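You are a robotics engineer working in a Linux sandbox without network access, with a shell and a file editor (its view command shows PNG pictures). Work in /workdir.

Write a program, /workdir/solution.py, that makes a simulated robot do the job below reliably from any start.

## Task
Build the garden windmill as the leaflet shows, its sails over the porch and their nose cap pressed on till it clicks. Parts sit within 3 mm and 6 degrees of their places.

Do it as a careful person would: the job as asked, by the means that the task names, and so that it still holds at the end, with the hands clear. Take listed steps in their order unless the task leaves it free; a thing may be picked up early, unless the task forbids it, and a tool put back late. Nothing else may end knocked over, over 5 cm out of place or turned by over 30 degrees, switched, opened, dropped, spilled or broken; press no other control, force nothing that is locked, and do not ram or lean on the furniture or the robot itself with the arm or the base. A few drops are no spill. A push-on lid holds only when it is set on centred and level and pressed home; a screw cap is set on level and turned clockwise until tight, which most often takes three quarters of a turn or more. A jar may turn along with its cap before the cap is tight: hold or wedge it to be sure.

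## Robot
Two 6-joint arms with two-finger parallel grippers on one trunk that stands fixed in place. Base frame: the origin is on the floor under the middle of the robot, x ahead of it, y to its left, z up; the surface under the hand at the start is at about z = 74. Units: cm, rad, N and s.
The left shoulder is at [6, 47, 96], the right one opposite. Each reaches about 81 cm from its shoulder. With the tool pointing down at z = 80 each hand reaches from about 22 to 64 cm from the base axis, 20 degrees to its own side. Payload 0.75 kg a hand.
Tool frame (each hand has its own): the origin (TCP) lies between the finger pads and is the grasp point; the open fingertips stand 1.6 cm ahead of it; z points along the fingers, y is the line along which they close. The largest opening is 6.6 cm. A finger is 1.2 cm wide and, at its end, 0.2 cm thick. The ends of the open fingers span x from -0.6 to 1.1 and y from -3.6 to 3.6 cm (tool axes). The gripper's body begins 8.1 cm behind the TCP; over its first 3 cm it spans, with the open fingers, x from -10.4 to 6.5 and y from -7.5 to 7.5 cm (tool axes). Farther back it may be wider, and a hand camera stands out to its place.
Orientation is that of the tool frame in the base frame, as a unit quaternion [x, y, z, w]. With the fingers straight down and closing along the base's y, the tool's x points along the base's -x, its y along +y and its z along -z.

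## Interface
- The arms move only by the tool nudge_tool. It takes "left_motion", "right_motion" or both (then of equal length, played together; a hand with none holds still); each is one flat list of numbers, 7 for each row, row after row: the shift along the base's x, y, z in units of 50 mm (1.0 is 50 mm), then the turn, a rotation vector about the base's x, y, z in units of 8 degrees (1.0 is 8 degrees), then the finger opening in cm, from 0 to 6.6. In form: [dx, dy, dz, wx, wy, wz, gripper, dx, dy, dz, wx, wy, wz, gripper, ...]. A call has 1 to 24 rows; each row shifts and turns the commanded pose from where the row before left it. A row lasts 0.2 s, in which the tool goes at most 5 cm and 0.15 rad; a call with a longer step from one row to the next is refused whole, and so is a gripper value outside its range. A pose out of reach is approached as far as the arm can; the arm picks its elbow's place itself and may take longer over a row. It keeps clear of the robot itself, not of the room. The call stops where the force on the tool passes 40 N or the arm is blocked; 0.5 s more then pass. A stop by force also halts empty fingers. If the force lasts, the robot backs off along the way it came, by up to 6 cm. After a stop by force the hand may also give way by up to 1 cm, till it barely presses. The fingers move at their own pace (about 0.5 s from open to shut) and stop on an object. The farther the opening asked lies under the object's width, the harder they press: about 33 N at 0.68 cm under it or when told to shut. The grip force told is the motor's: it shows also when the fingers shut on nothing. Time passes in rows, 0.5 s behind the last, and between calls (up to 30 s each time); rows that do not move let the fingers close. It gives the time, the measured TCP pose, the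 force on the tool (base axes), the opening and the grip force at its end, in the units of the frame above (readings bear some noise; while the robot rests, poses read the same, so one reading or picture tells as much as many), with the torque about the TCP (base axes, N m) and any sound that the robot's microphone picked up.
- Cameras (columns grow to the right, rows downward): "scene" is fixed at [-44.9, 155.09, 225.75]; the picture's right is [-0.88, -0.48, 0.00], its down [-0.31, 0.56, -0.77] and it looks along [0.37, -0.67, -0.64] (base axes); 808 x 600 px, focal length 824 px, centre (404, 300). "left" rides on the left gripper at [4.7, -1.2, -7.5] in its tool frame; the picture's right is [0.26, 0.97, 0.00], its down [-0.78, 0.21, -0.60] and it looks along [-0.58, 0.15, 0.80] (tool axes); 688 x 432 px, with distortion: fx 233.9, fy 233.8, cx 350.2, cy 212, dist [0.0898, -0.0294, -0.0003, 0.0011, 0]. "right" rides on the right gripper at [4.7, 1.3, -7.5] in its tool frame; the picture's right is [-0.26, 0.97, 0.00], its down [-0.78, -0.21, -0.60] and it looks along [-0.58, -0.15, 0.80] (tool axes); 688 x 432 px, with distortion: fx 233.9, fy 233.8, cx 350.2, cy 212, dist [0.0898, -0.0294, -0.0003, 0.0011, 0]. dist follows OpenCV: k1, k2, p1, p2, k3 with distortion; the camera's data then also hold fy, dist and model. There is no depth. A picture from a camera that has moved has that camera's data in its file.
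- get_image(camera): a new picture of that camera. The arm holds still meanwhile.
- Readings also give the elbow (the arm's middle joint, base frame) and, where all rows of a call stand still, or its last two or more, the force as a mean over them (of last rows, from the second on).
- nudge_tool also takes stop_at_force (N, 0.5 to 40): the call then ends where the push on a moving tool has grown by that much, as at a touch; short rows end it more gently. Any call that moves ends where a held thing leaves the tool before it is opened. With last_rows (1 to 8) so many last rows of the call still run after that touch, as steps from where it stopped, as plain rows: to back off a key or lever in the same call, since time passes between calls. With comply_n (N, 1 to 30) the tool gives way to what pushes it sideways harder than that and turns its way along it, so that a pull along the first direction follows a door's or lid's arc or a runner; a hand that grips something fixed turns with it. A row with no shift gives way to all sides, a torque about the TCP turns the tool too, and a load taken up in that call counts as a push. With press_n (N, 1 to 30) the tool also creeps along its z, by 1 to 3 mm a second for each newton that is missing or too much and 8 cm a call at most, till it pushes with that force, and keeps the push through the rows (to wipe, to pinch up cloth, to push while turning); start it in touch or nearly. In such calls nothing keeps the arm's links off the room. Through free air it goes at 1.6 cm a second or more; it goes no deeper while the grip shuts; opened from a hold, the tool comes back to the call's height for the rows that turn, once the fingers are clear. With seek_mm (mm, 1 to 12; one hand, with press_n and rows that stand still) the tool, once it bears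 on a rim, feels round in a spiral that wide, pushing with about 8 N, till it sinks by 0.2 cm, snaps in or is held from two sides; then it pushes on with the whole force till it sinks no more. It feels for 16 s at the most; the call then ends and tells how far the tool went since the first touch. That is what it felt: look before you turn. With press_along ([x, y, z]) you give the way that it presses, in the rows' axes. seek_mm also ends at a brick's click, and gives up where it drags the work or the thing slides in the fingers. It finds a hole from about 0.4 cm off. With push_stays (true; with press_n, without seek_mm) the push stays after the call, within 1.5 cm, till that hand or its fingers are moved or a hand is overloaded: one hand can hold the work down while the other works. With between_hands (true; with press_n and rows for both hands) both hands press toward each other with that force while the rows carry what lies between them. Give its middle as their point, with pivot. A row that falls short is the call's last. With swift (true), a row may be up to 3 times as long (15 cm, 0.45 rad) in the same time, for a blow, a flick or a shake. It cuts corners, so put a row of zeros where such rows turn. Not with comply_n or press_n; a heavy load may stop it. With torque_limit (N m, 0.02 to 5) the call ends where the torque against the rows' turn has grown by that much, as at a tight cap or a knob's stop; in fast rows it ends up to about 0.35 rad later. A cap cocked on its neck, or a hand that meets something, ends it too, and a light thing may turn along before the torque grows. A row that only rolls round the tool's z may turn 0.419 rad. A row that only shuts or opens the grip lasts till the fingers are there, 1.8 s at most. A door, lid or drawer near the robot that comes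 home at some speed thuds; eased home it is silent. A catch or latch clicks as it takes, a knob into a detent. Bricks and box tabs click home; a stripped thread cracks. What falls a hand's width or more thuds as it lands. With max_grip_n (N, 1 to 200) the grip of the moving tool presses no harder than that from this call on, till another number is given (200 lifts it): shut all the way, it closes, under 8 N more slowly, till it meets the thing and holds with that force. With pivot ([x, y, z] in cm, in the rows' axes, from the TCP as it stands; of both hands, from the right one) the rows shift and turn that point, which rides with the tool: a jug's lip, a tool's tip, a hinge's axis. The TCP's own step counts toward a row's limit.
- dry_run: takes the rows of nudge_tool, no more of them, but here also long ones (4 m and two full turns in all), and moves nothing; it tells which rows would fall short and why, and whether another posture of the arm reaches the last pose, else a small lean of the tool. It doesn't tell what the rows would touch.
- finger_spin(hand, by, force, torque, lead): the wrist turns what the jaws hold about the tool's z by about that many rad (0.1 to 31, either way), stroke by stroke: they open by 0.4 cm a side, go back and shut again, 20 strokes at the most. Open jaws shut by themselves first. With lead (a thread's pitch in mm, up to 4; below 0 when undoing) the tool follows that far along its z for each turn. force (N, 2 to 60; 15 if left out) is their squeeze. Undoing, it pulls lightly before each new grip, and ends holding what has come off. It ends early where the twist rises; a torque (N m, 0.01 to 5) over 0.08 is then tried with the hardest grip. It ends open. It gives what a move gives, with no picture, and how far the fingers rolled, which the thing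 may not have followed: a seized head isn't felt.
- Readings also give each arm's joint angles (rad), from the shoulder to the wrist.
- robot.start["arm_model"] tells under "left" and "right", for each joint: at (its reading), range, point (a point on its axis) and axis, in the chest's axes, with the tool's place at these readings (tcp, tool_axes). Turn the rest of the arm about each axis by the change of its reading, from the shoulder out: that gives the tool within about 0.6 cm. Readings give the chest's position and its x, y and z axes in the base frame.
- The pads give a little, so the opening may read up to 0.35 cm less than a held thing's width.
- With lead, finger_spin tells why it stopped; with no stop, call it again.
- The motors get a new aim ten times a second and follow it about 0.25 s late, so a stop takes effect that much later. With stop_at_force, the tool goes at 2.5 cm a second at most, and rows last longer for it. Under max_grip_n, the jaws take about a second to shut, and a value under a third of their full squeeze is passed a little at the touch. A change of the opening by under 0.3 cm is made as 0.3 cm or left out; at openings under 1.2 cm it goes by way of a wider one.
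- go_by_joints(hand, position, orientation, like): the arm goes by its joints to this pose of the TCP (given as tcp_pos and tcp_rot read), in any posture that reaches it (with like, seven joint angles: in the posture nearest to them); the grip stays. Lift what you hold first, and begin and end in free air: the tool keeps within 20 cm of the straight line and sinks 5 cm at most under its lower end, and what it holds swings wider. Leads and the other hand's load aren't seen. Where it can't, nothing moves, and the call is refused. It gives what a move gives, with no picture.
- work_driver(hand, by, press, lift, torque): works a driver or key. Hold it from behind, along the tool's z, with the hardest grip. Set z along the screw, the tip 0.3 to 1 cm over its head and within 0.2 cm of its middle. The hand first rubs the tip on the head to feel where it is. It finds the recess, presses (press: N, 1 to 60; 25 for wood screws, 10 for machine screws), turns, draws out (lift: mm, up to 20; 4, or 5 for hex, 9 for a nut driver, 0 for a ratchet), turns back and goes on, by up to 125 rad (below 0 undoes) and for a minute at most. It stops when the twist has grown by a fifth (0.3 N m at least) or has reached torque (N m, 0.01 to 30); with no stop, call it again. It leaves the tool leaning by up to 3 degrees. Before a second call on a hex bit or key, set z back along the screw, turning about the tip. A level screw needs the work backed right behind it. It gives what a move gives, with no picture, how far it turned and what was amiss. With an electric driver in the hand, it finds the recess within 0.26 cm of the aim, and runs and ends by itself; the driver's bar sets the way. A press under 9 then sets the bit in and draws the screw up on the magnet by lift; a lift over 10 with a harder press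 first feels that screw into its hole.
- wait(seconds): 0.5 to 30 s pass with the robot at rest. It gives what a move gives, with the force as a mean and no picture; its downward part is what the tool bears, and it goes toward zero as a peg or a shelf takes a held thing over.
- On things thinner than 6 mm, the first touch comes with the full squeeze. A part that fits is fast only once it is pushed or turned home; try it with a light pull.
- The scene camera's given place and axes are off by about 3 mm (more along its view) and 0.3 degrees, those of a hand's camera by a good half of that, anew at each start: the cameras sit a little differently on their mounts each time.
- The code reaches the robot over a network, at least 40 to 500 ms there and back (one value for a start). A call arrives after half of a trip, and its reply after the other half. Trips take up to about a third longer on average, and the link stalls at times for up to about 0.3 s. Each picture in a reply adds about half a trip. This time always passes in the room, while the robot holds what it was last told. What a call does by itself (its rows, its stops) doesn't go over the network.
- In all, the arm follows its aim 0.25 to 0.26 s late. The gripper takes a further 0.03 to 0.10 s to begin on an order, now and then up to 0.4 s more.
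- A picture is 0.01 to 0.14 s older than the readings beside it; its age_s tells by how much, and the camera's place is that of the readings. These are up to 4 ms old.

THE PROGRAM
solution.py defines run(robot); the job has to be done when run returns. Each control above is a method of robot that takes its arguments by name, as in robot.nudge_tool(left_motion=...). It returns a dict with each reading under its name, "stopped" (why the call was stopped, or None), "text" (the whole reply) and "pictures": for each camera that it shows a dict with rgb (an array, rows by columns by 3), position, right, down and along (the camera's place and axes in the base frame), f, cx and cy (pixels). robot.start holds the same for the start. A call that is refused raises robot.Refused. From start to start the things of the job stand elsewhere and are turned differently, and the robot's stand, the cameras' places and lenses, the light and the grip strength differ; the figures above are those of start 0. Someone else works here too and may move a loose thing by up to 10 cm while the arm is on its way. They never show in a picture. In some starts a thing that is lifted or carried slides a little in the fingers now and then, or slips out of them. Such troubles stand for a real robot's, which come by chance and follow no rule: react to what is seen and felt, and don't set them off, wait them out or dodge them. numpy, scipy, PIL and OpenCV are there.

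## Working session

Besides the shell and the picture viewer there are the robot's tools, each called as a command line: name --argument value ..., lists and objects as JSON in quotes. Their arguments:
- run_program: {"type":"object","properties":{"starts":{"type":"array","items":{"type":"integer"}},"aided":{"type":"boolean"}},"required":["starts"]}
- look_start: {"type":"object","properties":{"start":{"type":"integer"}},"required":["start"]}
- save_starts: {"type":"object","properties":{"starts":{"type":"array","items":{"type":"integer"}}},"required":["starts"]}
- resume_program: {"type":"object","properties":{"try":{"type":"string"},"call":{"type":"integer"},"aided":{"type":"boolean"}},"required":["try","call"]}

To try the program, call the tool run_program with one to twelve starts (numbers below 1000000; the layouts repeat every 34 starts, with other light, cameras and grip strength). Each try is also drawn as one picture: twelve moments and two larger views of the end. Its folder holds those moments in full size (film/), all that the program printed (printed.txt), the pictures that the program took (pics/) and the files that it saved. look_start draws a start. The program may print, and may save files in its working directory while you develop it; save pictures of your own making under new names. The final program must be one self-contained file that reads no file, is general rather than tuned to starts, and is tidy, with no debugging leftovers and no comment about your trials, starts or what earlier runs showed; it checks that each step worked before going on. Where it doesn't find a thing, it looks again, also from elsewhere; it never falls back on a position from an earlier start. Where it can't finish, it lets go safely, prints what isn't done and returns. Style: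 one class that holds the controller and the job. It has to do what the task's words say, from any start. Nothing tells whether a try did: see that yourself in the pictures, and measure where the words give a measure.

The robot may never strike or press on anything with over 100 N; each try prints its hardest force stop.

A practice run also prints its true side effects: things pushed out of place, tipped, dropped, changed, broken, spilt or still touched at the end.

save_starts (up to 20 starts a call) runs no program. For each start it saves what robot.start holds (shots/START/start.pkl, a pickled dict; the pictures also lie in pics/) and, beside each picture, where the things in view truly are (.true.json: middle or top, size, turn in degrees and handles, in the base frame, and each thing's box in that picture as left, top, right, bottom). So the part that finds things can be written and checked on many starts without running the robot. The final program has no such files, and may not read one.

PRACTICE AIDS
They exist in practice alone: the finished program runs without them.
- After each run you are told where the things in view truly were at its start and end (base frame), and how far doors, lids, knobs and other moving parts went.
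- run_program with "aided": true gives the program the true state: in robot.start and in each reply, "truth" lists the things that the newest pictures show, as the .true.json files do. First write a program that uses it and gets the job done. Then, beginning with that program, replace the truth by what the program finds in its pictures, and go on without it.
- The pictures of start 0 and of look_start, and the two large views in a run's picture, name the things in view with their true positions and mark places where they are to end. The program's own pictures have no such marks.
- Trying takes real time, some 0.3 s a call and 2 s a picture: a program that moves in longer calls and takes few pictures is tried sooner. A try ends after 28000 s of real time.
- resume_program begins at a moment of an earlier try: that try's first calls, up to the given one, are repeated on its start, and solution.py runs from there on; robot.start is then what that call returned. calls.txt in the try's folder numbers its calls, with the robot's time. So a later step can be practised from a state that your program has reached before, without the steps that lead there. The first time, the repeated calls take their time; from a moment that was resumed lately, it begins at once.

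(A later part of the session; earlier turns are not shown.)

```bash
cd /workdir; cat src/a_geom.py src/b_models.py src/c_arm.py
```

```text
"""Builds the garden windmill with two arms, guided by the hand cameras.

Every part has a solid model. Its edges are fitted to the pictures, and one Kalman filter turns
the fits into the places of all parts and the true geometry of both arms. Grasps and paths are
planned on the same models. Lengths are in cm, angles in rad, poses are 4 x 4 matrices.
"""
from types import SimpleNamespace as Bag

import cv2
import numpy as np
from numpy.linalg import inv
from scipy.ndimage import distance_transform_edt
from scipy.spatial import ConvexHull
from scipy.spatial.transform import Rotation

DEG = np.pi / 180
X, Y, Z = range(3)
UP = np.array([0.0, 0.0, 1.0])
TABLE = 74.0
TABLE_HALF = np.array([35.0, 68.0, 0.0])
HANDS = ("left", "right")
OTHER = dict(left="right", right="left")


def changed(bag, **changes):
    return Bag(**{**vars(bag), **changes})


# ---------------------------------------------------------------- poses

def move(x=0.0, y=0.0, z=0.0):
    pose = np.zeros(np.broadcast(x, y, z).shape + (4, 4)) + np.eye(4)
    pose[..., X, 3], pose[..., Y, 3], pose[..., Z, 3] = x, y, z
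    return pose


def spin(axis, angle):
    pose = np.zeros(np.shape(angle) + (4, 4)) + np.eye(4)
    a, b = (axis + 1) % 3, (axis + 2) % 3
    pose[..., a, a] = pose[..., b, b] = np.cos(angle)
    pose[..., b, a] = np.sin(angle)
    pose[..., a, b] = -pose[..., b, a]
    return pose


def upright(x, y, z, yaw):
    return move(x, y, z) @ spin(Z, yaw)


def shifted(pose, by):
    return move(*np.moveaxis(np.asarray(by), -1, 0)) @ pose


def apply(pose, points):
    return np.asarray(points) @ np.swapaxes(pose[..., :3, :3], -1, -2) + pose[..., None, :3, 3]


def place_of(pose):
    return pose[..., :3, 3]


def yaw_of(pose):
    return np.arctan2(pose[..., Y, X], pose[..., X, X])


def level_axes(pose):
    """The base frame's axes at a pose's place, given from that pose."""
    return inv(pose) @ move(*place_of(pose))


def stance_of(pose):
    """The x, y and yaw of a pose that stands on the table."""
    return np.array([pose[X, 3], pose[Y, 3], yaw_of(pose)])


def standing(stance):
    return upright(stance[..., 0], stance[..., 1], TABLE, stance[..., 2])


def stance_change(start, end):
    change = end - start
    change[..., 2] = wrap(change[..., 2])
    return change


def twist(step):
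    """The pose of a shift and a rotation vector."""
    pose = move(step[..., X], step[..., Y], step[..., Z])
    pose[..., :3, :3] = Rotation.from_rotvec(step[..., 3:]).as_matrix()
    return pose


def untwist(pose):
    return np.concatenate([place_of(pose), Rotation.from_matrix(pose[..., :3, :3]).as_rotvec()], -1)


def adjoint(pose):
    """Carries a small twist from the pose's own axes into the axes that the pose is given in."""
    axes, (x, y, z) = pose[:3, :3], place_of(pose)
    out = np.zeros((6, 6))
    out[:3, :3] = out[3:, 3:] = axes
    out[:3, 3:] = np.array([[0, -z, y], [z, 0, -x], [-y, x, 0]]) @ axes
    return out


def wrap(angle, period=2 * np.pi):
    return (angle + period / 2) % period - period / 2


def length(vector):
    return np.sqrt(np.square(vector).sum(-1))


def unit(vector):
    return vector / (length(vector)[..., None] + 1e-12)


# ---------------------------------------------------------------- solid models

PAINTS = dict(
    table=(217, 177, 113), green=(96, 130, 93), brick=(235, 140, 100), slab=(188, 180, 152),
    white=(295, 290, 262), pale=(278, 236, 150), thatch=(194, 160, 98), tar=(100, 92, 78),
    red=(250, 95, 70), cream=(255, 243, 197), yellow=(295, 238, 90), rack=(146, 111, 68),
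    block=(195, 148, 92), iron=(80, 72, 62), plank=(228, 183, 107), door=(96, 130, 93), hole=(45, 40, 32),
    frame=(252, 248, 214), paper=(330, 330, 310))
SIDE_LIGHT = np.array([0.52, 0.46, 0.39])


def box(x0, x1, y0, y1, z0, z1):
    return np.array([(x, y, z) for x in (x0, x1) for y in (y0, y1) for z in (z0, z1)], float)


def post(width, depth, z0, z1):
    return box(-width / 2, width / 2, -depth / 2, depth / 2, z0, z1)


def stub(width, depth, z0, z1):
    """A post with a bevelled top."""
    return np.vstack([post(width, depth, z0, z1 - 0.22), post(width - 0.3, depth - 0.3, z0, z1)[1::2]])


def lathe(sides, *rings):
    """Corners of a solid with a regular section; each ring is a width across flats and a height."""
    angles = (np.arange(sides) + 0.5) * 2 * np.pi / sides
    scale = 0.5 / np.cos(np.pi / sides)
    return np.array([(w * scale * np.cos(a), w * scale * np.sin(a), z) for w, z in rings for a in angles])


def prism(outline, y0, y1):
    return np.array([(x, y, z) for y in (y0, y1) for x, z in outline], float)


def around(times, shapes):
    return [(apply(spin(Z, k * 2 * np.pi / times), corners), paint)
            for k in range(times) for corners, paint in shapes]


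def mirrored(shapes):
    return [(corners * (side, 1, 1), paint) for side in (1, -1) for corners, paint in shapes]


def solid_set(shapes, spacing):
    """Face planes and points along the edges of a union of convex, painted solids."""
    planes, points, tangents = [], [], []
    for corners, _ in shapes:
        faces = ConvexHull(corners).equations
        faces = faces[np.unique(faces.round(4) + 0.0, axis=0, return_index=True)[1]]
        on_face = (np.abs(corners @ faces[:, :3].T + faces[:, 3]) < 1e-3).astype(int)
        planes.append(faces)
        for a, b in corners[np.argwhere(np.triu(on_face @ on_face.T, 1) >= 2)]:
            count = max(1, round(length(b - a) / spacing))
            points += [a + (b - a) * (k + 0.5) / count for k in range(count)]
            tangents += [unit(b - a)] * count
    counts = [len(faces) for faces in planes]
    corners = np.vstack([corners for corners, _ in shapes])
    solids = Bag(shapes=shapes, planes=np.vstack(planes), first=np.cumsum([0] + counts[:-1]),
                 owner=np.repeat(np.arange(len(shapes)), counts), corners=corners,
                 low=corners.min(0), high=corners.max(0),
                 paints=np.array([PAINTS[paint] for _, paint in shapes], float))
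    outside = distance_to(solids, np.array(points)) > -1e-3
    solids.points, solids.tangents = np.array(points)[outside], np.array(tangents)[outside]
    return solids


def distance_to(solids, points):
    """A lower bound of each point's distance from the solids; below zero inside."""
    heights = points @ solids.planes[:, :3].T + solids.planes[:, 3]
    return np.maximum.reduceat(heights, solids.first, axis=1).min(1)


def model(shapes, key, turns=1, bulk=None, grips=()):
    """A thing: its looks, the paint that gives it away, its symmetry, its bulk and where to hold it."""
    thing = solid_set(shapes, 0.16)
    thing.key, thing.turns, thing.grips, thing.templates = key, turns, grips, {}
    thing.likes = spin(Z, np.arange(turns) * 2 * np.pi / turns)
    thing.bulk = solid_set([(corners, key) for corners in bulk] if bulk else shapes, 1.2)
    thing.radius, thing.middle = length(thing.corners[:, :2]).max(), (thing.low + thing.high) / 2
    thing.weight = 0.006 * sum(ConvexHull(corners).volume for corners, _ in shapes)
    return thing


def grip(across, width, depth, tilts, at=(0, 0), spare=1.4, cost=0.0):
    """Jaws closing at these headings, fingertips down to this height, the tool leaning by these angles."""
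    return [Bag(pose=upright(*at, depth + 0.3 * np.cos(t) + 0.5 * abs(np.sin(t)), a * DEG) @ spin(Y, np.pi + t) @ inv(PAD),
                width=width, skew=0, opening=min(width + spare, WIDEST), cost=cost + (abs(t) - abs(tilts[0]) * DEG) ** 2)
            for a in across for t in np.multiply(tilts, DEG)]


def cocking(grip, opening):
    """By how much a part must be turned between the jaws to keep them this far open."""
    angles = np.linspace(0, 0.7, 15)
    return np.interp(opening + 0.05, grip.width / np.cos(angles) + np.tan(angles), angles)


PAD = move(0.4, 0, 1.25)
WIDEST = 6.6
BY_X, BY_Y = (90, 270), (0, 180)
LEANS = (0, 10, -10, 20, -20, 30, -30, 40, -40, 50, -50, 60, -60)


def pegged(shapes, height, key, turns, bulk):
    peg = stub(3, 3, height, height + 1.41)
    return model(shapes + [(peg, "pale")], key, turns, bulk + [peg], grip(BY_X + BY_Y, 3.0, height + 0.25, LEANS))


def foot_model():
    slab, body = stub(15, 15, 0, 1.42), lathe(8, (9.6, 1.42), (9.6, 5.79))
    frame = mirrored([(box(1.37, 1.69, -6.75, -4.7, 1.42, 1.91), "frame")])
    frame.append((box(-1.69, 1.69, -7.09, -6.75, 1.42, 1.91), "frame"))
    windows = around(4, [(box(-0.7, 0.7, -4.91, -4.7, 2.93, 4.6), "slab")])[1:]
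    return pegged([(slab, "slab"), (body, "brick")] + frame + windows, 5.79, "brick", 1,
                  [slab, body, box(-1.69, 1.69, -7.09, -4.7, 1.42, 1.91)])


def porch_model():
    return model([(post(2.6, 1.8, 0, 3.19), "white"), (prism([(-1.3, 3.19), (1.3, 3.19), (0, 3.92)], -0.9, 0.9), "red"),
                  (box(-0.79, 0.79, -0.95, -0.8, 0.6, 2.91), "door")], "red",
                 grips=grip(BY_X, 2.6, 2.0, LEANS) + grip(BY_Y, 1.85, 2.0, LEANS))


def deck_model():
    slant = np.tan(np.pi / 8)
    walls = [[(side * r * slant, -r, 0) for side in (1, -1) for r in radii] for radii in ((7.08, 7.41), (7.99, 8.3))]
    end = np.array([(2.74, -7.41, 0), (2.74, -7.99, 0)])
    walls.append(np.vstack([end, apply(spin(Z, np.pi / 4), end * (-1, 1, 1)), [(7.99 * slant, -7.99, 0)]]))
    rim = around(8, [(np.vstack([wall + 0.8 * UP, wall + 1.57 * UP]), "green") for wall in walls])
    plinth = lathe(8, (9.2, 0.8), (9.2, 1.8))
    return pegged([(lathe(8, (16.6, 0), (16.6, 0.8)), "plank"), (plinth, "white")] + rim, 1.8, "white", 4,
                  [lathe(8, (16.6, 0), (16.6, 1.57)), plinth])


def railing_model():
    balusters = [(post(0.42, 0.37, 1.1, 2.62) + (0.82 * k, 0, 0), "white") for k in range(-3, 4)]
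    return model([(stub(5.4, 0.5, -1.1, 0) * (1, 1, -1), "white"), (post(5.4, 0.48, 2.62, 3.2), "white")] + balusters,
                 "white", 2, [post(5.4, 0.5, 0, 3.2)],
                 grip(BY_Y, 0.5, 2.55, LEANS[:9]) + grip(BY_X, 5.4, 2.6, LEANS[:9], spare=0.8, cost=1.5))


def storey_model(width, height, window):
    body = lathe(8, (width, 0), (width - 1.2, height - 0.01))
    windows = around(4, [(box(-window / 2, window / 2, 0.25 - width / 2, -2, 1.35, 1.35 + 1.19 * window), "slab")])
    return pegged([(body, "thatch")] + windows, height - 0.01, "pale", 4, [body])


def floor_model():
    base = post(5.8, 7.8, 0, 1.8)
    cheeks = [box(0.5, 1.85, -2.06, 2.94, 1.8, 2.6), box(1.12, 1.85, -2.94, -2.06, 1.8, 2.6),
              box(0.5, 1.85, -3.4, -2.94, 1.8, 2.6)]
    return model([(base, "green"), (box(-1.85, 1.85, 2.94, 3.4, 1.8, 2.6), "pale"),
                  (box(-2.4, 2.4, -3.95, -3.8, 0.33, 1.47), "white")] + mirrored([(cheek, "pale") for cheek in cheeks]),
                 "green", 1, [base, post(3.7, 6.8, 1.8, 2.6)], grip(BY_X, 3.7, 1.98, LEANS))


def shaft_model():
    pieces = [post(0.8, 1.6, 0, 7.6), post(2, 1.6, 5.0, 5.7), stub(0.8, 1.2, 7.6, 8.8), stub(0.6, 0.9, 8.8, 10.0),
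              lathe(12, (0.47, 10.0), (0.47, 10.7), (0.25, 10.88))]
    return model([(piece, "iron") for piece in pieces], "iron", 2,
                 grips=grip(BY_X, 0.8, 6.6, (50, -50, 60, -60, 70, -70) + LEANS[:9]))


def roof_model():
    def arch(radius):
        return [(radius * np.cos(a), 1.2 + radius * np.sin(a)) for a in np.linspace(0, np.pi, 13)]

    body = prism([(-2.91, 0), (2.91, 0)] + arch(2.91), -3.9, 3.9)
    gable = [(prism(arch(2.48), -3.92, -3.8), "white")] + mirrored([(box(0.5, 1.95, -3.92, -3.8, 0, 1.2), "white")])
    holes = [(box(-0.5, 0.5, -3.93, -3.8, 0, 1.68), "hole"),
             (prism([(-0.35, 3), (0.35, 3), (-0.35, 4.08), (0.35, 4.08), (0, 4.12)], -0.45, 0.25), "hole")]
    return model([(body, "tar")] + gable + holes, "tar", 1, [body], grip(BY_X, 5.8, 0.5, LEANS))


def sails_model(cloth, hole_x, hole_y):
    arm = [(box(hole_x / 2, 1.4, -1.4, 1.4, 0, 1.2), "green"),
           (box(-hole_x / 2, hole_x / 2, hole_y / 2, 1.4, 0, 1.2), "green"),
           (box(1.4, 11.6, -0.33, 0.33, 0, 0.6), "green"), (box(3.2, 11.55, -3.4, -0.33, 0, 0.39), cloth)]
    bulk = [post(2.8, 2.8, 0, 1.2), post(23.2, 0.66, 0, 0.6)] + [corners for corners, _ in around(2, arm[3:])]
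    return model(around(2, arm), cloth, 2, bulk, grip(BY_Y, 2.8, 0.25, LEANS) + grip(BY_X, 2.8, 0.72, LEANS, cost=0.4))


def finial_model():
    ball = lathe(12, *[(1.19 * np.cos(a), 3.21 + 0.59 * np.sin(a)) for a in np.arange(-75, 80, 30) * DEG])
    pieces = [lathe(12, (0.3, 0), (0.56, 0.18), (0.56, 1.1)), lathe(12, (1.37, 1.1), (1.37, 2.4), (0.95, 2.6)), ball]
    return model([(piece, "red") for piece in pieces], "red", 24,
                 [lathe(8, (0.56, 0), (0.56, 1.1)), lathe(8, (1.4, 1.1), (1.4, 2.4), (1.1, 3.8))],
                 grip(range(0, 360, 15), 1.4, 1.45, LEANS))


def nose_model():
    return model([(lathe(20, (1.99, 0), (1.99, 1.33), (1.2, 1.64), (0.3, 1.72)), "yellow")], "yellow", 24,
                 [lathe(8, (2, 0), (2, 1.7))], grip(range(0, 360, 15), 2.0, 0.3, LEANS[:11]))


RAILINGS = [f"railing {k + 1}" for k in range(8)]
RACK_PLACES = [move(x, 3.4 * row - 5.1, 1.0) for row in range(4) for x in (-3.5, 3.5)]
RACK = [(post(14, 12.4, 0, 1.0), "rack")] + [(box(-6.75, 6.75, y + 0.31 * side, y + 0.67 * side, 1.0, 1.7), "rack")
                                             for y in (-5.1, -1.7, 1.7, 5.1) for side in (1, -1)]
BLOCK = [(post(6, 5, 0, 3.2), "block"), (box(-3, 3, -7.5, -2.5, 0, 2), "block"),
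         (box(-0.35, 0.35, -5.85, -5.15, 1.9, 2.01), "hole")]
BOARD = apply(spin(X, -29 * DEG), post(42, 0.02, 0, 30.2))
MODELS = dict(
    foot=foot_model(), porch=porch_model(), deck=deck_model(), **dict.fromkeys(RAILINGS, railing_model()),
    large=storey_model(9.2, 4.4, 1.35), medium=storey_model(8.0, 4.2, 1.17),
    small=storey_model(6.8, 4.0, 1.0), floor=floor_model(), shaft=shaft_model(), roof=roof_model(),
    cream=sails_model("cream", 0.85, 1.27), red=sails_model("red", 0.96, 0.66),
    finial=finial_model(), nose=nose_model(), rack=model(RACK, "rack", 2, [post(14, 12.4, 0, 1.7)]),
    block=model(BLOCK, "block"),
    leaflet=model([(BOARD, "paper")], "paper", 1, [np.vstack([BOARD, BOARD * (1, 1, 0)])]))
MODELS["cap"] = Bag(bulk=MODELS["roof"].bulk, grips=grip(BY_X, 5.8, 0.3, LEANS, at=(0, 1.5)))
TOPPLED = dict(finial=[move(-1.9, 0, 0.685) @ spin(Y, np.pi / 2)])


def laden(name, seats):
    """One model for a thing and the parts that sit on it in these seats."""
    poses, shapes = {name: np.eye(4)}, list(MODELS[name].shapes)
    for other, seat in seats.items():
        poses[other], thing = poses[seat.on] @ seat.pose, MODELS[other]
        shapes += [(apply(poses[other], corners), paint) for corners, paint in (thing.bulk if other in RAILINGS else thing).shapes]
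    return model(shapes, thing.key) if seats else MODELS[name]


# ---------------------------------------------------------------- the arm

SHOULDERS = dict(left=move(6, 47, 96), right=move(6, -47, 96))
JOINT_SIGNS = dict(left=np.array([-1, 1, 1, -1, 1, -1]), right=np.ones(6))
JOINT_AXES = (Z, Y, Y, Z, Y, Z)
LINKS = (move(), move(), move(5.955, 0, 30), move(z=30), move(), move(z=19.97))
JOINT_LOW = np.array([-2.0, -0.9, 0.45, -2.95, 0.28, -2.95])
JOINT_HIGH = np.array([2.0, 1.22, 2.75, 2.95, 2.0, 2.95])
REACH = 60.0
STIFFNESS = np.array([175, 400, 330, 57, 150, 12.7]) * 100
RUN_UP = np.array([4, 8, 10, 10, 10, 10]) / 1000
PARKED = np.array([0.0, -0.45, 1.9, 0.0, 1.2, 0.0])
PLATFORM = solid_set([(box(-25, 17.9, -62, 62, 76.8, 84.1), "iron")]
                     + [(box(-2, 14, y - 8, y + 8, 83, 101), "iron") for y in (47, -47)], 50)


def joint_frames(joints):
    """The frame behind each joint, from the shoulder; the last is the tool's."""
    frames = [np.eye(4)]
    for j in range(6):
        frames.append(frames[-1] @ LINKS[j] @ spin(JOINT_AXES[j], joints[..., j]))
    return frames[1:]


def solve_joints(pose):
    """Joint angles for tool poses given from the shoulder; out of reach, the arm comes out straight."""
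    x, y, z = np.moveaxis(place_of(pose) - 19.97 * pose[..., :3, Z], -1, 0)
    upper, crook = np.hypot(5.955, 30), np.arctan2(5.955, 30)
    bend = np.arccos(np.clip((x * x + y * y + z * z - upper ** 2 - 900) / (60 * upper), -1, 1))
    waist = np.arctan2(y, x)
    lift = np.arctan2(np.hypot(x, y), z) - np.arctan2(30 * np.sin(bend), upper + 30 * np.cos(bend)) - crook
    wrist = spin(Y, -lift - bend - crook) @ spin(Z, -waist) @ pose
    return np.stack([waist, lift, bend + crook, np.arctan2(wrist[..., Y, Z], wrist[..., X, Z]),
                     np.arccos(np.clip(wrist[..., Z, Z], -1, 1)), np.arctan2(wrist[..., Z, Y], -wrist[..., Z, X])], -1)


def joint_motion(joints, axes):
    """How each joint moves axes that ride with the tool and are given from the shoulder."""
    return np.transpose([adjoint(inv(axes) @ frame)[:, 3 + axis] for frame, axis in zip(joint_frames(joints), JOINT_AXES)])


def tool_steps(track):
    """The shifts and turns of the tool from each posture to the next."""
    poses = joint_frames(track)[-1]
    turns = Rotation.from_matrix(poses[1:, :3, :3] @ np.swapaxes(poses[:-1, :3, :3], 1, 2))
    return np.diff(place_of(poses), axis=0), turns.as_rotvec()


def strides(track, shift, turn):
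    """How many steps of at most this shift and turn it takes from each posture to the next."""
    shifts, turns = tool_steps(track)
    return np.max([length(shifts) / shift, length(turns) / turn, np.abs(np.diff(track, axis=0)).max(1) / turn], axis=0)


def resample(track, marks, wanted):
    return np.transpose([np.interp(wanted, marks, column) for column in np.transpose(track)])


def joint_room(joints):
    """How far the joint nearest to an end of its working range is from it."""
    return np.minimum(joints - JOINT_LOW, JOINT_HIGH - joints).min(-1)


def aims_for(joints, ways, push):
    """The aims that bring the joints there against gravity and friction, the pads bearing with a force and moment.

    Each joint comes the way given; a way of 0 leaves it at rest.
    """
    frames = joint_frames(joints)
    elbow, wrist, pads = place_of(frames[2]), place_of(frames[3]), place_of(frames[5] @ PAD)
    hand = place_of(frames[5] @ move(-1.5, 0, -10.5)) - wrist
    weight = 0.081 * elbow + 0.119 * wrist + 0.074 * hand
    shoulder, roll, pitch = ((np.cross(lever, -UP) * frames[j][..., :3, JOINT_AXES[j]]).sum(-1)
                             for j, lever in ((1, weight), (3, 0.074 * hand), (4, 0.074 * hand)))
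    sag = np.stack(np.broadcast_arrays(0, 3 + 2.95 * shoulder, 6.5, 9 * roll, 6 * pitch, 0), -1)
    play = np.stack(np.broadcast_arrays(3.2, 10.3 + 1.5 * shoulder, 8.5, 4, 4, 4), -1)
    torques = np.stack([((np.cross(pads - place_of(frame), push[:3]) + push[3:]) * frame[..., :3, axis]).sum(-1)
                        for frame, axis in zip(frames, JOINT_AXES)], -1)
    return joints + (ways * play - sag) / 1000 + torques / STIFFNESS


FINGER = np.array([(x, 0.11 * (1.4 - z) + outer * thickness, z) for outer in (0, 1) for x, z, thickness in (
    (-0.1, 1.55, 0.25), (0.92, 1.55, 0.25), (2.3, -5.2, 2.1), (-2.6, -5.2, 2.1))])
KNUCKLE = prism([(1.9, -3.6), (2.8, -4.8), (2.8, -5.5), (2.2, -7.3), (-2.2, -7.3), (-2.7, -5.3)], 0.65, 3.0)
JAW = solid_set([(FINGER + np.sign(FINGER - (0.4, 0, 0)) * (0.08, 0, 0.08), "hole"), (KNUCKLE, "hole")], 50)
FINGER_POINTS = np.vstack([FINGER, solid_set([(FINGER, "iron")], 0.7).points, KNUCKLE,
                           np.linspace(FINGER[4:6].mean(0), FINGER[6:].mean(0), 8)])
HAND_BALLS = np.array(
    [(0, y, -9.9, 2.0) for y in (-5.8, -3, 0, 3, 5.8)] + [(5.0, y, -8.6, 1.7) for y in (-1.2, 1.2)]
    + [(3, 0, -10.5, 2.2), (-4.5, 0, -12.5, 2.6)] + [(-8, y, z, 2.7) for y in (-1, 1) for z in (-10.6, -13)]
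    + [(0, 0, z, 3.6) for z in (-13, -16.5, -20)])
FOREARM_BALLS = np.array([(0, 0, z, 3.6) for z in np.arange(-30, 0, 4.3)])


def jaw_points(points, opening):
    return np.vstack([(points + (0, opening / 2, 0)) * (1, side, 1) for side in (1, -1)])


def hand_balls(opening, spare=0):
    """Centres and radii of balls that stand for the gripper and a margin round it, in the tool's axes."""
    fingers = jaw_points(FINGER_POINTS, opening)
    return np.vstack([np.c_[fingers, (0.06 + 0.02 * spare) * (1.55 - fingers[:, Z])], HAND_BALLS + (0, 0, 0, 0.5 + 0.15 * spare)])


def finger_balls(opening):
    """A few balls that enclose the fingers."""
    return np.array([(0, side * (opening / 2 + y), z, radius) for side in (1, -1)
                     for y, z, radius in ((0.2, 0.6, 1.2), (0.8, -2, 2), (1.6, -5.5, 2.9))])


def drawn_back(tools, out, distance):
    """Tool poses moved midway between this direction and their own way back."""
    return shifted(tools, distance * unit(unit(out) - tools[..., :3, Z]))


def drag_way(here, there):
    """The first few stances by which the foot is dragged toward another.

    In a turn on the spot its friction would twist the jaws open, so it is kept sliding to and fro while it turns.
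    """
    change = stance_change(here, there)
    count = int(max(length(change[:2]) / 3.5, abs(change[2]) / 0.13)) + 1
    sway = np.sqrt(max(0, (18 * change[2]) ** 2 - length(change[:2]) ** 2)) / count / 2
    shares, sides = (np.arange(count) + 0.5) / count, (-1.0) ** np.arange(count)
    between = np.outer(shares, change) + np.outer(sides, sway * unit(np.cross(change + 0.01, UP)))
    return here + np.vstack([0 * change, between, change])[:8]


def fits_in(offsets, blur):
    """The chance that a part goes into its opening when it is this far off."""
    return (0.5 - 0.5 * np.tanh((np.abs(offsets) - 0.07) / blur)).prod(-1)


def load_balls(thing, pose):
    points = np.vstack([thing.bulk.corners, thing.bulk.points])
    points = np.vstack([points, thing.middle + (points[::3] - thing.middle) * (0.5, 0.5, 1)])
    return np.c_[apply(pose, points), np.zeros(len(points))]


def gaps(centres, radii, obstacles, far=3.0):
    """For each set of balls, how near it comes to a (solids, pose) of the list; at most `far`."""
    gap = np.full(len(centres), far)
    low, high = centres - (radii + far)[:, None], centres + (radii + far)[:, None]
    lowest, highest = low.min(1), high.max(1)
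    for solids, pose in obstacles:
        corners = apply(pose, solids.corners)
        sets = np.flatnonzero(((highest > corners.min(0)) & (lowest < corners.max(0))).all(-1))
        rows, balls = np.nonzero(((high[sets] > corners.min(0)) & (low[sets] < corners.max(0))).all(-1))
        if len(rows):
            np.minimum.at(gap, sets[rows], distance_to(solids, apply(inv(pose), centres[sets[rows], balls])) - radii[balls])
    return gap
```

```bash
cd /workdir; cat src/f_motion.py src/g_plan.py
```

```text
    # ------------------------------------------------------------ moving

    def note(self, reply):
        """Takes in the readings of a reply; the TCP's place refines the rounded joint angles."""
        for hand, arm in self.arms.items():
            joints = np.delete(reply[f"{hand}_joint angles"], 2) * JOINT_SIGNS[hand]
            tcp = place_of(joint_frames(joints)[-1])
            rest = reply[f"{hand}_tcp_pos"] - place_of(SHOULDERS[hand]) - tcp
            self.set_joints(hand, joints + np.linalg.pinv(joint_motion(joints, move(*tcp))[:3]) @ rest)
            arm.width = reply[f"{hand}_grip_width"]
            self.snapped |= arm.load == "nose" and any(sound in reply["text"] for sound in ("snap", "click"))
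        return reply

    def aims(self, hand, joints, ways):
        arm = self.arms[hand]
        return aims_for(joints, ways, arm.push + (0, 0, self.parts[arm.load].model.weight if arm.load else 0, 0, 0, 0))

    def check_move(self, hands, reply):
        """Raises if a move was cut short, or if something holds a hand back that isn't meant to push."""
        if reply["stopped"] or any("out of reach" in key for key in reply):
            for arm in self.arms.values():
                arm.aim, arm.in_step = arm.joints, False
            raise RuntimeError(f"the move was cut short ({reply['stopped'] or 'out of reach'})")
        for hand in hands:
            arm = self.arms[hand]
            due = np.clip(arm.joints, *(arm.joints + arm.aim - self.aims(hand, arm.joints, way) for way in (1, -1)))
            if length(place_of(self.tool(hand, due) - self.tool(hand))) > 1.5 and not arm.push.any():
                arm.in_step = False
                raise RuntimeError(f"the {hand} hand has met something")
        return reply

    def drive(self, **aims):
        """Sends the aims of one arm's joints, or of both arms', as rows."""
        tracks = {hand: np.vstack([self.arms[hand].aim, rows]) for hand, rows in aims.items()}
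        cuts = np.ceil(np.max([strides(track, 4.5, 0.14) for track in tracks.values()], axis=0) + 1e-9)
        times = np.cumsum(np.r_[0, np.repeat(1 / cuts, cuts.astype(int))])
        for first in range(0, len(times) - 1, 24):
            orders = {}
            for hand, track in tracks.items():
                track = resample(track, np.arange(len(track)), times[first:first + 25])
                shifts, turns = tool_steps(track)
                self.arms[hand].aim = track[-1]
                rows = np.c_[shifts / 5, turns / (8 * DEG), np.full(len(shifts), self.arms[hand].opening)]
                orders[f"{hand}_motion"] = rows.ravel().tolist()
            reply = self.check_move(aims, self.note(self.robot.nudge_tool(**orders)))
        return reply

    def set_aim(self, hand, aim):
        """Sets the aims of the joints exactly, or by rows where the robot declines that."""
        pose, arm = SHOULDERS[hand] @ joint_frames(aim)[-1], self.arms[hand]
        try:
            reply = self.note(self.robot.go_by_joints(
                hand=hand, position=place_of(pose).tolist(), orientation=Rotation.from_matrix(pose[:3, :3]).as_quat().tolist(),
                like=np.insert(aim * JOINT_SIGNS[hand], 2, 0).tolist()))
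        except self.robot.Refused as why:
            self.trace("refused", why)
            return self.drive(**{hand: [aim]})
        arm.aim, arm.in_step = aim, True
        return self.check_move([hand], reply)

    def set_jaws(self, hand, opening):
        arm = self.arms[hand]
        if opening != arm.opening:
            arm.opening = opening
            self.drive(**{hand: [arm.aim]})

    def posture(self, hand, tool):
        joints = self.joints_for(hand, tool)
        if np.min(joint_room(joints)) < -0.1:
            raise RuntimeError("a pose is out of reach")
        return joints

    def follow(self, hand, postures, pace):
        """Goes through these postures at so many cm a row, starting and ending gently."""
        arm = self.arms[hand]
        if not arm.in_step:
            self.set_aim(hand, self.aims(hand, arm.joints, 0))
        track = np.vstack([arm.joints, postures])
        marks = np.cumsum(np.r_[0, strides(track, pace, 0.13) + 1e-9])
        speeds = np.ones(int(marks[-1]) + 2)
        speeds[[0, -1]] = 0.5
        track = resample(track, marks, np.cumsum(np.r_[0, speeds]) * marks[-1] / speeds.sum())
        ways = np.clip(np.diff(track, axis=0) / 0.0005, -1, 1)
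        arm.parked = False
        return self.drive(**{hand: self.aims(hand, track, np.vstack([0.8 * ways[0], ways]))})

    def glide(self, hand, tool, pace=1.0):
        """Takes the tool straight to this pose."""
        start = self.tool(hand) @ PAD
        way = start @ twist(np.linspace(0, untwist(inv(start) @ tool @ PAD), 13)[1:]) @ inv(PAD)
        return self.follow(hand, self.posture(hand, way), pace)

    def edge_to(self, hand, joints, straight=False):
        """A short, exact move. To go straight after a turn of direction, it first takes up the friction."""
        start = self.arms[hand].joints
        ways = np.clip((joints - start) / 0.001, -1, 1)
        if straight:
            self.set_aim(hand, self.aims(hand, start, 0.7 * ways))
        return self.set_aim(hand, self.aims(hand, joints, ways))

    def poise(self, hand, tool, back):
        """Brings the tool exactly to a pose in free air, every joint coming from the side that `back` lies on."""
        goal = self.posture(hand, tool)
        away = self.posture(hand, shifted(tool, back)) - goal
        self.edge_to(hand, goal + np.copysign(np.maximum(np.abs(away), RUN_UP), away))
        self.edge_to(hand, goal)

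    # ------------------------------------------------------------ planning

    def obstacles(self, but=()):
        return [(part.model.bulk, self.pose_of(name)) for name, part in self.parts.items() if name not in but]

    def arm_balls(self, hand, postures, balls, told=False):
        """Centres, for each posture, and radii of the forearm's balls and of these, which ride with the tool.

        They are where they are believed to be, or where the robot's own readings tell.
        """
        arm = self.arms[hand]
        base, frames = (SHOULDERS[hand], joint_frames(postures)) if told else (arm.base, joint_frames(postures + arm.offsets))
        centres = [apply(base @ frames[j], some[:, :3]) for j, some in ((3, FOREARM_BALLS), (5, balls))]
        return np.concatenate(centres, -2), np.r_[FOREARM_BALLS[:, 3], balls[:, 3]]

    def clearance(self, hand, postures, balls, obstacles, alone=False):
        """For each posture, how near the arm comes to the obstacles, the table, the robot's base or the other arm."""
        centres, radii = self.arm_balls(hand, postures, balls)
        gap = np.min([gaps(centres, radii, obstacles), (centres[..., Z] - radii).min(1) - TABLE,
                      gaps(*self.arm_balls(hand, postures, balls, True), [(PLATFORM, np.eye(4))])], axis=0)
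        other = self.arms[OTHER[hand]]
        theirs = self.arm_balls(OTHER[hand], other.joints, np.vstack([HAND_BALLS, finger_balls(other.width)]))
        for centre, size in () if alone else zip(*theirs):
            near = length(centres[:, -1] - centre) < 35
            gap[near] = np.minimum(gap[near], (length(centres[near] - centre) - radii).min(1) - size - 0.5)
        return gap

    def body(self, hand):
        """The balls that stand for a hand and what it holds."""
        arm = self.arms[hand]
        if not arm.load:
            return hand_balls(max(arm.width, arm.opening))
        return np.vstack([hand_balls(arm.width), load_balls(self.parts[arm.load].model, self.hold(hand))])

    def hold(self, hand):
        """The pose of the held part in the tool's axes."""
        return self.arms[hand].mount @ self.parts[self.arms[hand].load].pose

    def route(self, hand, goal):
        """Postures that lead to the goal well clear of everything; ways grow from both ends till two of them meet."""
        arm = self.arms[hand]
        balls, obstacles, ends = self.body(hand), self.obstacles([arm.load]), np.array([arm.joints, goal])
        places, least = place_of(self.tool(hand, ends)), self.clearance(hand, ends, balls, obstacles)

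        def clear(start, end):
            track = np.linspace(start, end, int(strides(np.linspace(start, end, 9), 1, 0.07).sum()) + 2)
            away = np.maximum(length(place_of(self.tool(hand, track))[:, None] - places), length(track[:, None] - ends) / 0.1)
            needed = np.minimum(np.interp(attempt, (60, 400), (1.8, 0.8)), (least - 0.3 + away / (4 + attempt / 8)).min(1))
            return all((self.clearance(hand, track[some], balls, obstacles) > needed[some]).all()
                       for some in (np.s_[::-6], np.s_[:]))

        ways = [[end[None]] for end in ends]
        for attempt in range(1000):
            ours, theirs = ways[attempt % 2], ways[1 - attempt % 2]
            way, daring = ours[self.random.integers(len(ours)) * (attempt > 8)], min(attempt // 9, 3)
            if attempt:
                tool, (rise, back, fold) = self.tool(hand, way[-1]), self.random.random(3)
                shift = UP * (16 * rise ** 2 if daring else 2.5 * attempt + 1)
                shift += daring * (self.random.normal(size=3) * (2, 2, 1) - 4 * back * tool[:3, Z])
                stop = self.joints_for(hand, shifted(tool, shift))
                if attempt > 60 and attempt % 4 > 1:
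                    stop = way[-1] + self.random.normal(size=6) * self.random.random(6) * 0.4
                stop = np.clip(stop, JOINT_LOW, JOINT_HIGH)
                way = np.vstack([way, stop + (PARKED - stop) * fold ** 4 * (daring > 0)])
                if not clear(*way[-2:]):
                    continue
                ours.append(way)
            for other in sorted(theirs, key=lambda other: length(other[-1] - way[-1]))[:5]:
                if clear(way[-1], other[-1]):
                    stops = np.vstack([way, other[::-1]])[::-1 if attempt % 2 else 1]
                    return resample(stops, np.arange(len(stops)), np.arange(8 * len(stops) - 7) / 8)
        raise RuntimeError("there is no clear way")

    def open_wide(self, hand, *postures):
        """Opens empty jaws, for the camera's sake, as far as they stay clear here and in these postures."""
        if not self.arms[hand].grip:
            postures, obstacles = np.array([self.arms[hand].joints, *postures]), self.obstacles()
            self.set_jaws(hand, max(np.linspace(WIDEST, 1.6, 6), key=lambda opening: min(
                0.8, *self.clearance(hand, postures, hand_balls(opening), obstacles))))

    def travel(self, hand, goal, pace=3.5):
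        self.open_wide(hand, goal)
        self.follow(hand, self.route(hand, goal), pace)
        self.open_wide(hand)

    def park(self, hand):
        if not self.arms[hand].parked:
            self.travel(hand, PARKED)
            self.arms[hand].parked = True

    def viewpoints(self, hand, point, distance):
        """Clear postures in which the hand's camera has this point just beyond the fingertips."""
        heading, pitch, roll = np.mgrid[0:360:20, -20:90:20, -150:151:75].reshape(3, -1) * DEG
        tools = spin(Z, heading) @ spin(Y, np.pi - pitch) @ spin(Z, roll)
        target = self.arms[hand].mount @ spin(X, 20 * DEG) @ move(z=distance)
        postures = self.joints_for(hand, shifted(tools, point - place_of(tools @ target)))
        postures = postures[joint_room(postures) > 0.1]
        return postures[self.clearance(hand, postures, hand_balls(WIDEST), self.obstacles()) > 2.5]

    def vantage(self, hand, point, names, but=(), sweep=np.zeros(3)):
        """The clear posture from which the hand's camera tells best where these parts are around a point, if any.

        It leaves the other hand and its load room to move by `sweep`.
        """
        postures = np.vstack([self.viewpoints(hand, point, distance) for distance in (14, 19, 26)])
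        cameras, other = self.camera(hand, postures), self.arms[OTHER[hand]]
        sights = place_of(cameras) - point
        centres, radii = self.arm_balls(OTHER[hand], other.joints, HAND_BALLS)
        lines = point + np.linspace(0, 1, 12)[:, None, None, None] * sights[:, None]
        usable = (length(lines - centres) > radii + 1).all((0, 2)) & (unit(sights)[:, Z] > 0.25)
        for eye in but:
            usable &= unit(sights) @ unit(eye - point) < 0.85
        for share in (0.5, 1) if other.load and len(postures) else ():
            nearer = self.joints_for(hand, shifted(self.tool(hand, postures), -share * sweep))
            usable &= self.clearance(hand, nearer, hand_balls(WIDEST), [(MODELS[other.load].bulk, self.pose_of(other.load))]) > 2
        best = Bag(doubt=np.inf, posture=None)
        for k in self.random.permutation(np.flatnonzero(usable))[:40]:
            view, doubt = changed(self.arms[hand].view, pose=cameras[k], jaws=self.jaws(cameras[k])), 0
            for name in names:
                pose = self.pose_of(name)
                motion = visible_edges(view, self.scene_of(view, name)).motion @ adjoint(inv(pose) @ move(*point))
                doubt += np.trace(inv(0.1 * motion.T @ motion + np.diag(np.repeat([0.3, 0.05], 3) ** -2))[:3, :3])
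            doubt *= 1 + 0.2 * np.abs(postures[k] - self.arms[hand].joints).max()
            if doubt < best.doubt:
                best = Bag(doubt=doubt, posture=postures[k])
        return best.posture

    def strain(self, hand, tools, out, spare):
        """The cost of holding these tool poses and of leaving them by `out`.

        It is infinite beyond the joints' range, and where the arm hasn't so much reach to spare.
        """
        stations = np.array([tools, shifted(tools, out), drawn_back(tools, out, STAND_OFF)])
        room = joint_room(self.joints_for(hand, stations)).min(0)
        left = REACH - length(place_of(stations @ inv(LINKS[5]) - self.arms[hand].base)).max(0)
        return np.where((room > 0.02) & (left > spare), 1.5 * (np.exp(-np.abs(room) / 0.15) + np.exp(-np.abs(left))), np.inf)

    def station(self, name, poses, out=LIFT * UP, costs=0, obstacles=None, spare=0):
        """Poses at which a part may be taken or left, with the cost of each hand's grips at each."""
        thing = MODELS[name]
        tools = poses[:, None] @ np.array([grip.pose for grip in thing.grips])
        table = np.array([self.strain(hand, tools, out, spare) for hand in HANDS]) + np.reshape(costs, (-1, 1))
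        table += [grip.cost / 2 for grip in thing.grips]
        return Bag(thing=thing, poses=poses, out=out, spare=spare, tools=tools, table=table, tested=np.zeros(table.shape, bool),
                   obstacles=self.obstacles(self.pile(name)) if obstacles is None else obstacles)

    def source(self, name, skew=0):
        """The station where a part lies, to be gripped askew by this angle; after failures, chance has a say in the grip."""
        station = self.station(name, self.pose_of(name) @ MODELS[name].likes @ spin(Z, skew))
        station.table += self.random.random((2, 1, len(station.thing.grips))) * 0.5 * self.failures.count(name)
        return station

    def goal(self, name, seats, costs=0):
        station = self.station(name, np.array([self.seat_pose(seat) for seat in seats]),
                               self.entry(seats[0])[:3, :3] @ seats[0].start, costs)
        station.seats = seats
        return station

    def has_room(self, station, side, number, grip):
        """Whether the hand can come to a grip at a station, shut and leave it; if not, that grip is struck."""
        tool, hand, thing = station.tools[number, grip], HANDS[side], station.thing
        if not station.tested[side, number, grip]:
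            same = np.abs(station.tools - tool).max((2, 3)) < 0.01
            station.tested[side, same] = True
            postures = self.joints_for(hand, drawn_back(tool, station.out, np.array([0, 0.4, 1])[:, None] * STAND_OFF))
            tests = ((postures, thing.grips[grip].opening, [(thing.bulk, station.poses[number])]),
                     (postures[:1], thing.grips[grip].width + 0.4, []))
            if any(self.clearance(hand, some, hand_balls(opening, station.spare), station.obstacles + own, True).min() < 0.1
                   for some, opening, own in tests):
                station.table[side, same] = np.inf
        return np.isfinite(station.table[side, number, grip])

    def choose(self, *stations):
        """The first leg of the cheapest way to carry a part from station to station, or None."""
        while True:
            legs, rest = [], 0
            for here, there in list(zip(stations, stations[1:]))[::-1]:
                arriving = there.table + np.reshape(rest, (-1, 1))
                leaving = here.table + arriving.min(1, keepdims=True)
                legs, rest = [(here, there, leaving, arriving)] + legs, leaving.min((0, 2))
            if np.isinf(rest.min()):
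                return None
            number, stops = rest.argmin(), []
            for here, there, leaving, arriving in legs:
                side, grip = divmod(leaving[:, number].argmin(), leaving.shape[2])
                stops.append((here, side, number, grip))
                number = arriving[side, :, grip].argmin()
                stops.append((there, side, number, grip))
            if all(self.has_room(*stop) for stop in stops):
                (here, side, start, grip), (_, _, end, _) = stops[:2]
                return Bag(cost=rest.min(), hand=HANDS[side], grip=here.thing.grips[grip], start=start, end=end)

    def free_spots(self, name, keep_off=()):
        """The station of the places where a part may wait: its holder, or clear spots of the table."""
        holders = [HOLDERS[name]] if name in HOLDERS else []
        holders += [SEATS[other] for other in RAILINGS if name in RAILINGS and not self.mounted(other)]
        holders = [changed(seat, pose=seat.pose @ like) for seat in holders for like in MODELS[name].likes]
        if name in RAILINGS or name == "shaft":
            return self.goal(name, holders)
        rest = TOPPLED[name][0] if holders else np.eye(4)
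        stances = self.random.uniform((22, -60, -np.pi), (68, 60, np.pi), (12000, 3))
        poses, balls = standing(stances), load_balls(MODELS[name], rest)
        balls = balls[np.unique((balls[:, :2] / 1.5).round(), axis=0, return_index=True)[1]]
        centres = apply(poses, balls[:, :3] * (1, 1, 0))
        gap = gaps(centres, balls[:, 3], self.obstacles([name]) + [(YARD, pose) for pose in (self.pose_of("foot"), *keep_off)], 5)
        clear = np.flatnonzero((gap > 1.8) & self.on_table(centres, 8 if holders else 3).all(1))
        clear = np.sort(clear[np.unique(stances[clear] // (4, 4, 1.6), axis=0, return_index=True)[1]])[:300]
        if not holders and not len(clear):
            raise RuntimeError(f"there is no room for the {name}")
        costs = 2 * np.exp(-gap[clear] / 2) + 0.01 * length(place_of(poses[clear] - self.pose_of(name)))
        return self.goal(name, holders + [spot_at(pose @ rest) for pose in poses[clear]], np.r_[[-3.0] * len(holders), costs])

    def backing(self, roof, obstacles, spare=0):
        """For each hand, the grip with which the other one can hold the cap against it, or None."""
        plans = []
        for side in range(2):
            station = self.station("cap", roof[None], obstacles=obstacles, spare=spare)
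            station.table[side] = np.inf
            plans.append(self.choose(station, station))
        return plans

    def toil(self, foot, sources, spare, limit=np.inf, moved=()):
        """How awkward the building is with the foot within `spare` of this pose; the count ends past the limit."""
        poses, total = dict(foot=foot), 0
        for name in STEPS:
            poses[name] = poses[SEATS[name].on] @ SEATS[name].pose
        fixtures = self.obstacles(poses)
        for name, source in sources.items():
            seat, mill = SEATS[name], [(MODELS[other].bulk, poses[other]) for other in list(poses)[:STEPS.index(name) + 1]]
            goal = self.station(name, poses[name][None], (poses[name] @ seat.lead)[:3, :3] @ seat.start, 0, fixtures + mill, spare)
            for side, plan in enumerate(self.backing(poses["roof"], fixtures + mill, spare) if name == "nose" else ()):
                goal.table[side] += plan.cost if plan else np.inf
            nearer = spare * unit(place_of(source.poses[0] - foot))
            source = changed(source, table=source.table.copy(), tested=source.tested & False,
                             obstacles=fixtures + [(bulk, shifted(pose, nearer)) for bulk, pose in mill])
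            direct = name not in moved and self.choose(source, goal)
            if name == "deck":  # too wide to be passed from hand to hand on the crowded table
                goal.table[int(place_of(source.poses[0])[Y] > 0)] = np.inf
            plan = direct or (name in moved or name not in ("shaft", "finial")) and self.choose(goal, goal)
            total += plan.cost if plan else np.inf
            if plan and not direct and name not in moved:
                walled_in = np.isfinite(sources[name].table).any() and not self.choose(source, source)
                total += DETOUR * (8 if walled_in else 1)
            if total >= limit:
                break
        return total

    def site(self):
        """The best place to build: the stances that lead the foot there, and the parts that lie in its way."""
        here = stance_of(self.pose_of("foot"))
        sources = {name: self.source(name) for name in sorted(STEPS, key=lambda name: len(MODELS[name].grips))}
        names = FIXTURES + [name for name in STEPS if not self.parts[name].seat]
        outlines = [apply(self.pose_of(name), MODELS[name].bulk.points) * (1, 1, 0) for name in names]
        outlines = [some[np.unique(some.round(), axis=0, return_index=True)[1]] for some in outlines]
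        first, points = np.cumsum([0] + [len(some) for some in outlines[:-1]]), np.vstack(outlines)

        def room(stances):
            x, y, _ = np.abs(apply(inv(standing(stances)), points)).T
            return np.minimum.reduceat(np.maximum(x, y).min(1), first) - 7.5

        needed = np.minimum(room(here[None]) - 0.2, [4 if name == "finial" else 1.5 for name in names])
        best = Bag(cost=self.toil(standing(here), sources, 1.2), legs=[], way=[], blockers=[])
        moves = stance_change(here, np.mgrid[30:50:3, -28:18:3, -np.pi:np.pi:20 * DEG].reshape(3, -1).T)
        efforts = 4 + 0.1 * length(moves * (1, 1, 5))
        for effort, change in sorted(zip(efforts, moves.tolist())):
            there, options = here + change, []
            if effort + 4 > best.cost or not self.on_table(there[None], 9):
                continue
            crowding = np.minimum.reduceat(length(points[:, :2] - there[:2]), first) < 12
            for legs in ([there], [np.r_[there[:2], here[2]], there], [np.r_[here[:2], there[2]], there]):
                way = resample([here, *legs], np.linspace(0, 1, len(legs) + 1), np.linspace(0, 1, 25))
                blockers = [name for name, hit, near in zip(names, room(way) < needed, crowding)
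                            if hit or near and name in STEPS[2:]]
                if not set(blockers) & set(FIXTURES):
                    options.append(Bag(cost=effort + 0.3 * len(legs) + DETOUR * len(blockers), legs=legs,
                                       way=standing(way), blockers=blockers))
            option = min(options, key=lambda option: option.cost, default=best)
            if option.cost + 4 < best.cost:
                option.cost += self.toil(standing(there), sources, 2.5, best.cost - option.cost, option.blockers)
                best = min(best, option, key=lambda option: option.cost)
        return best
```

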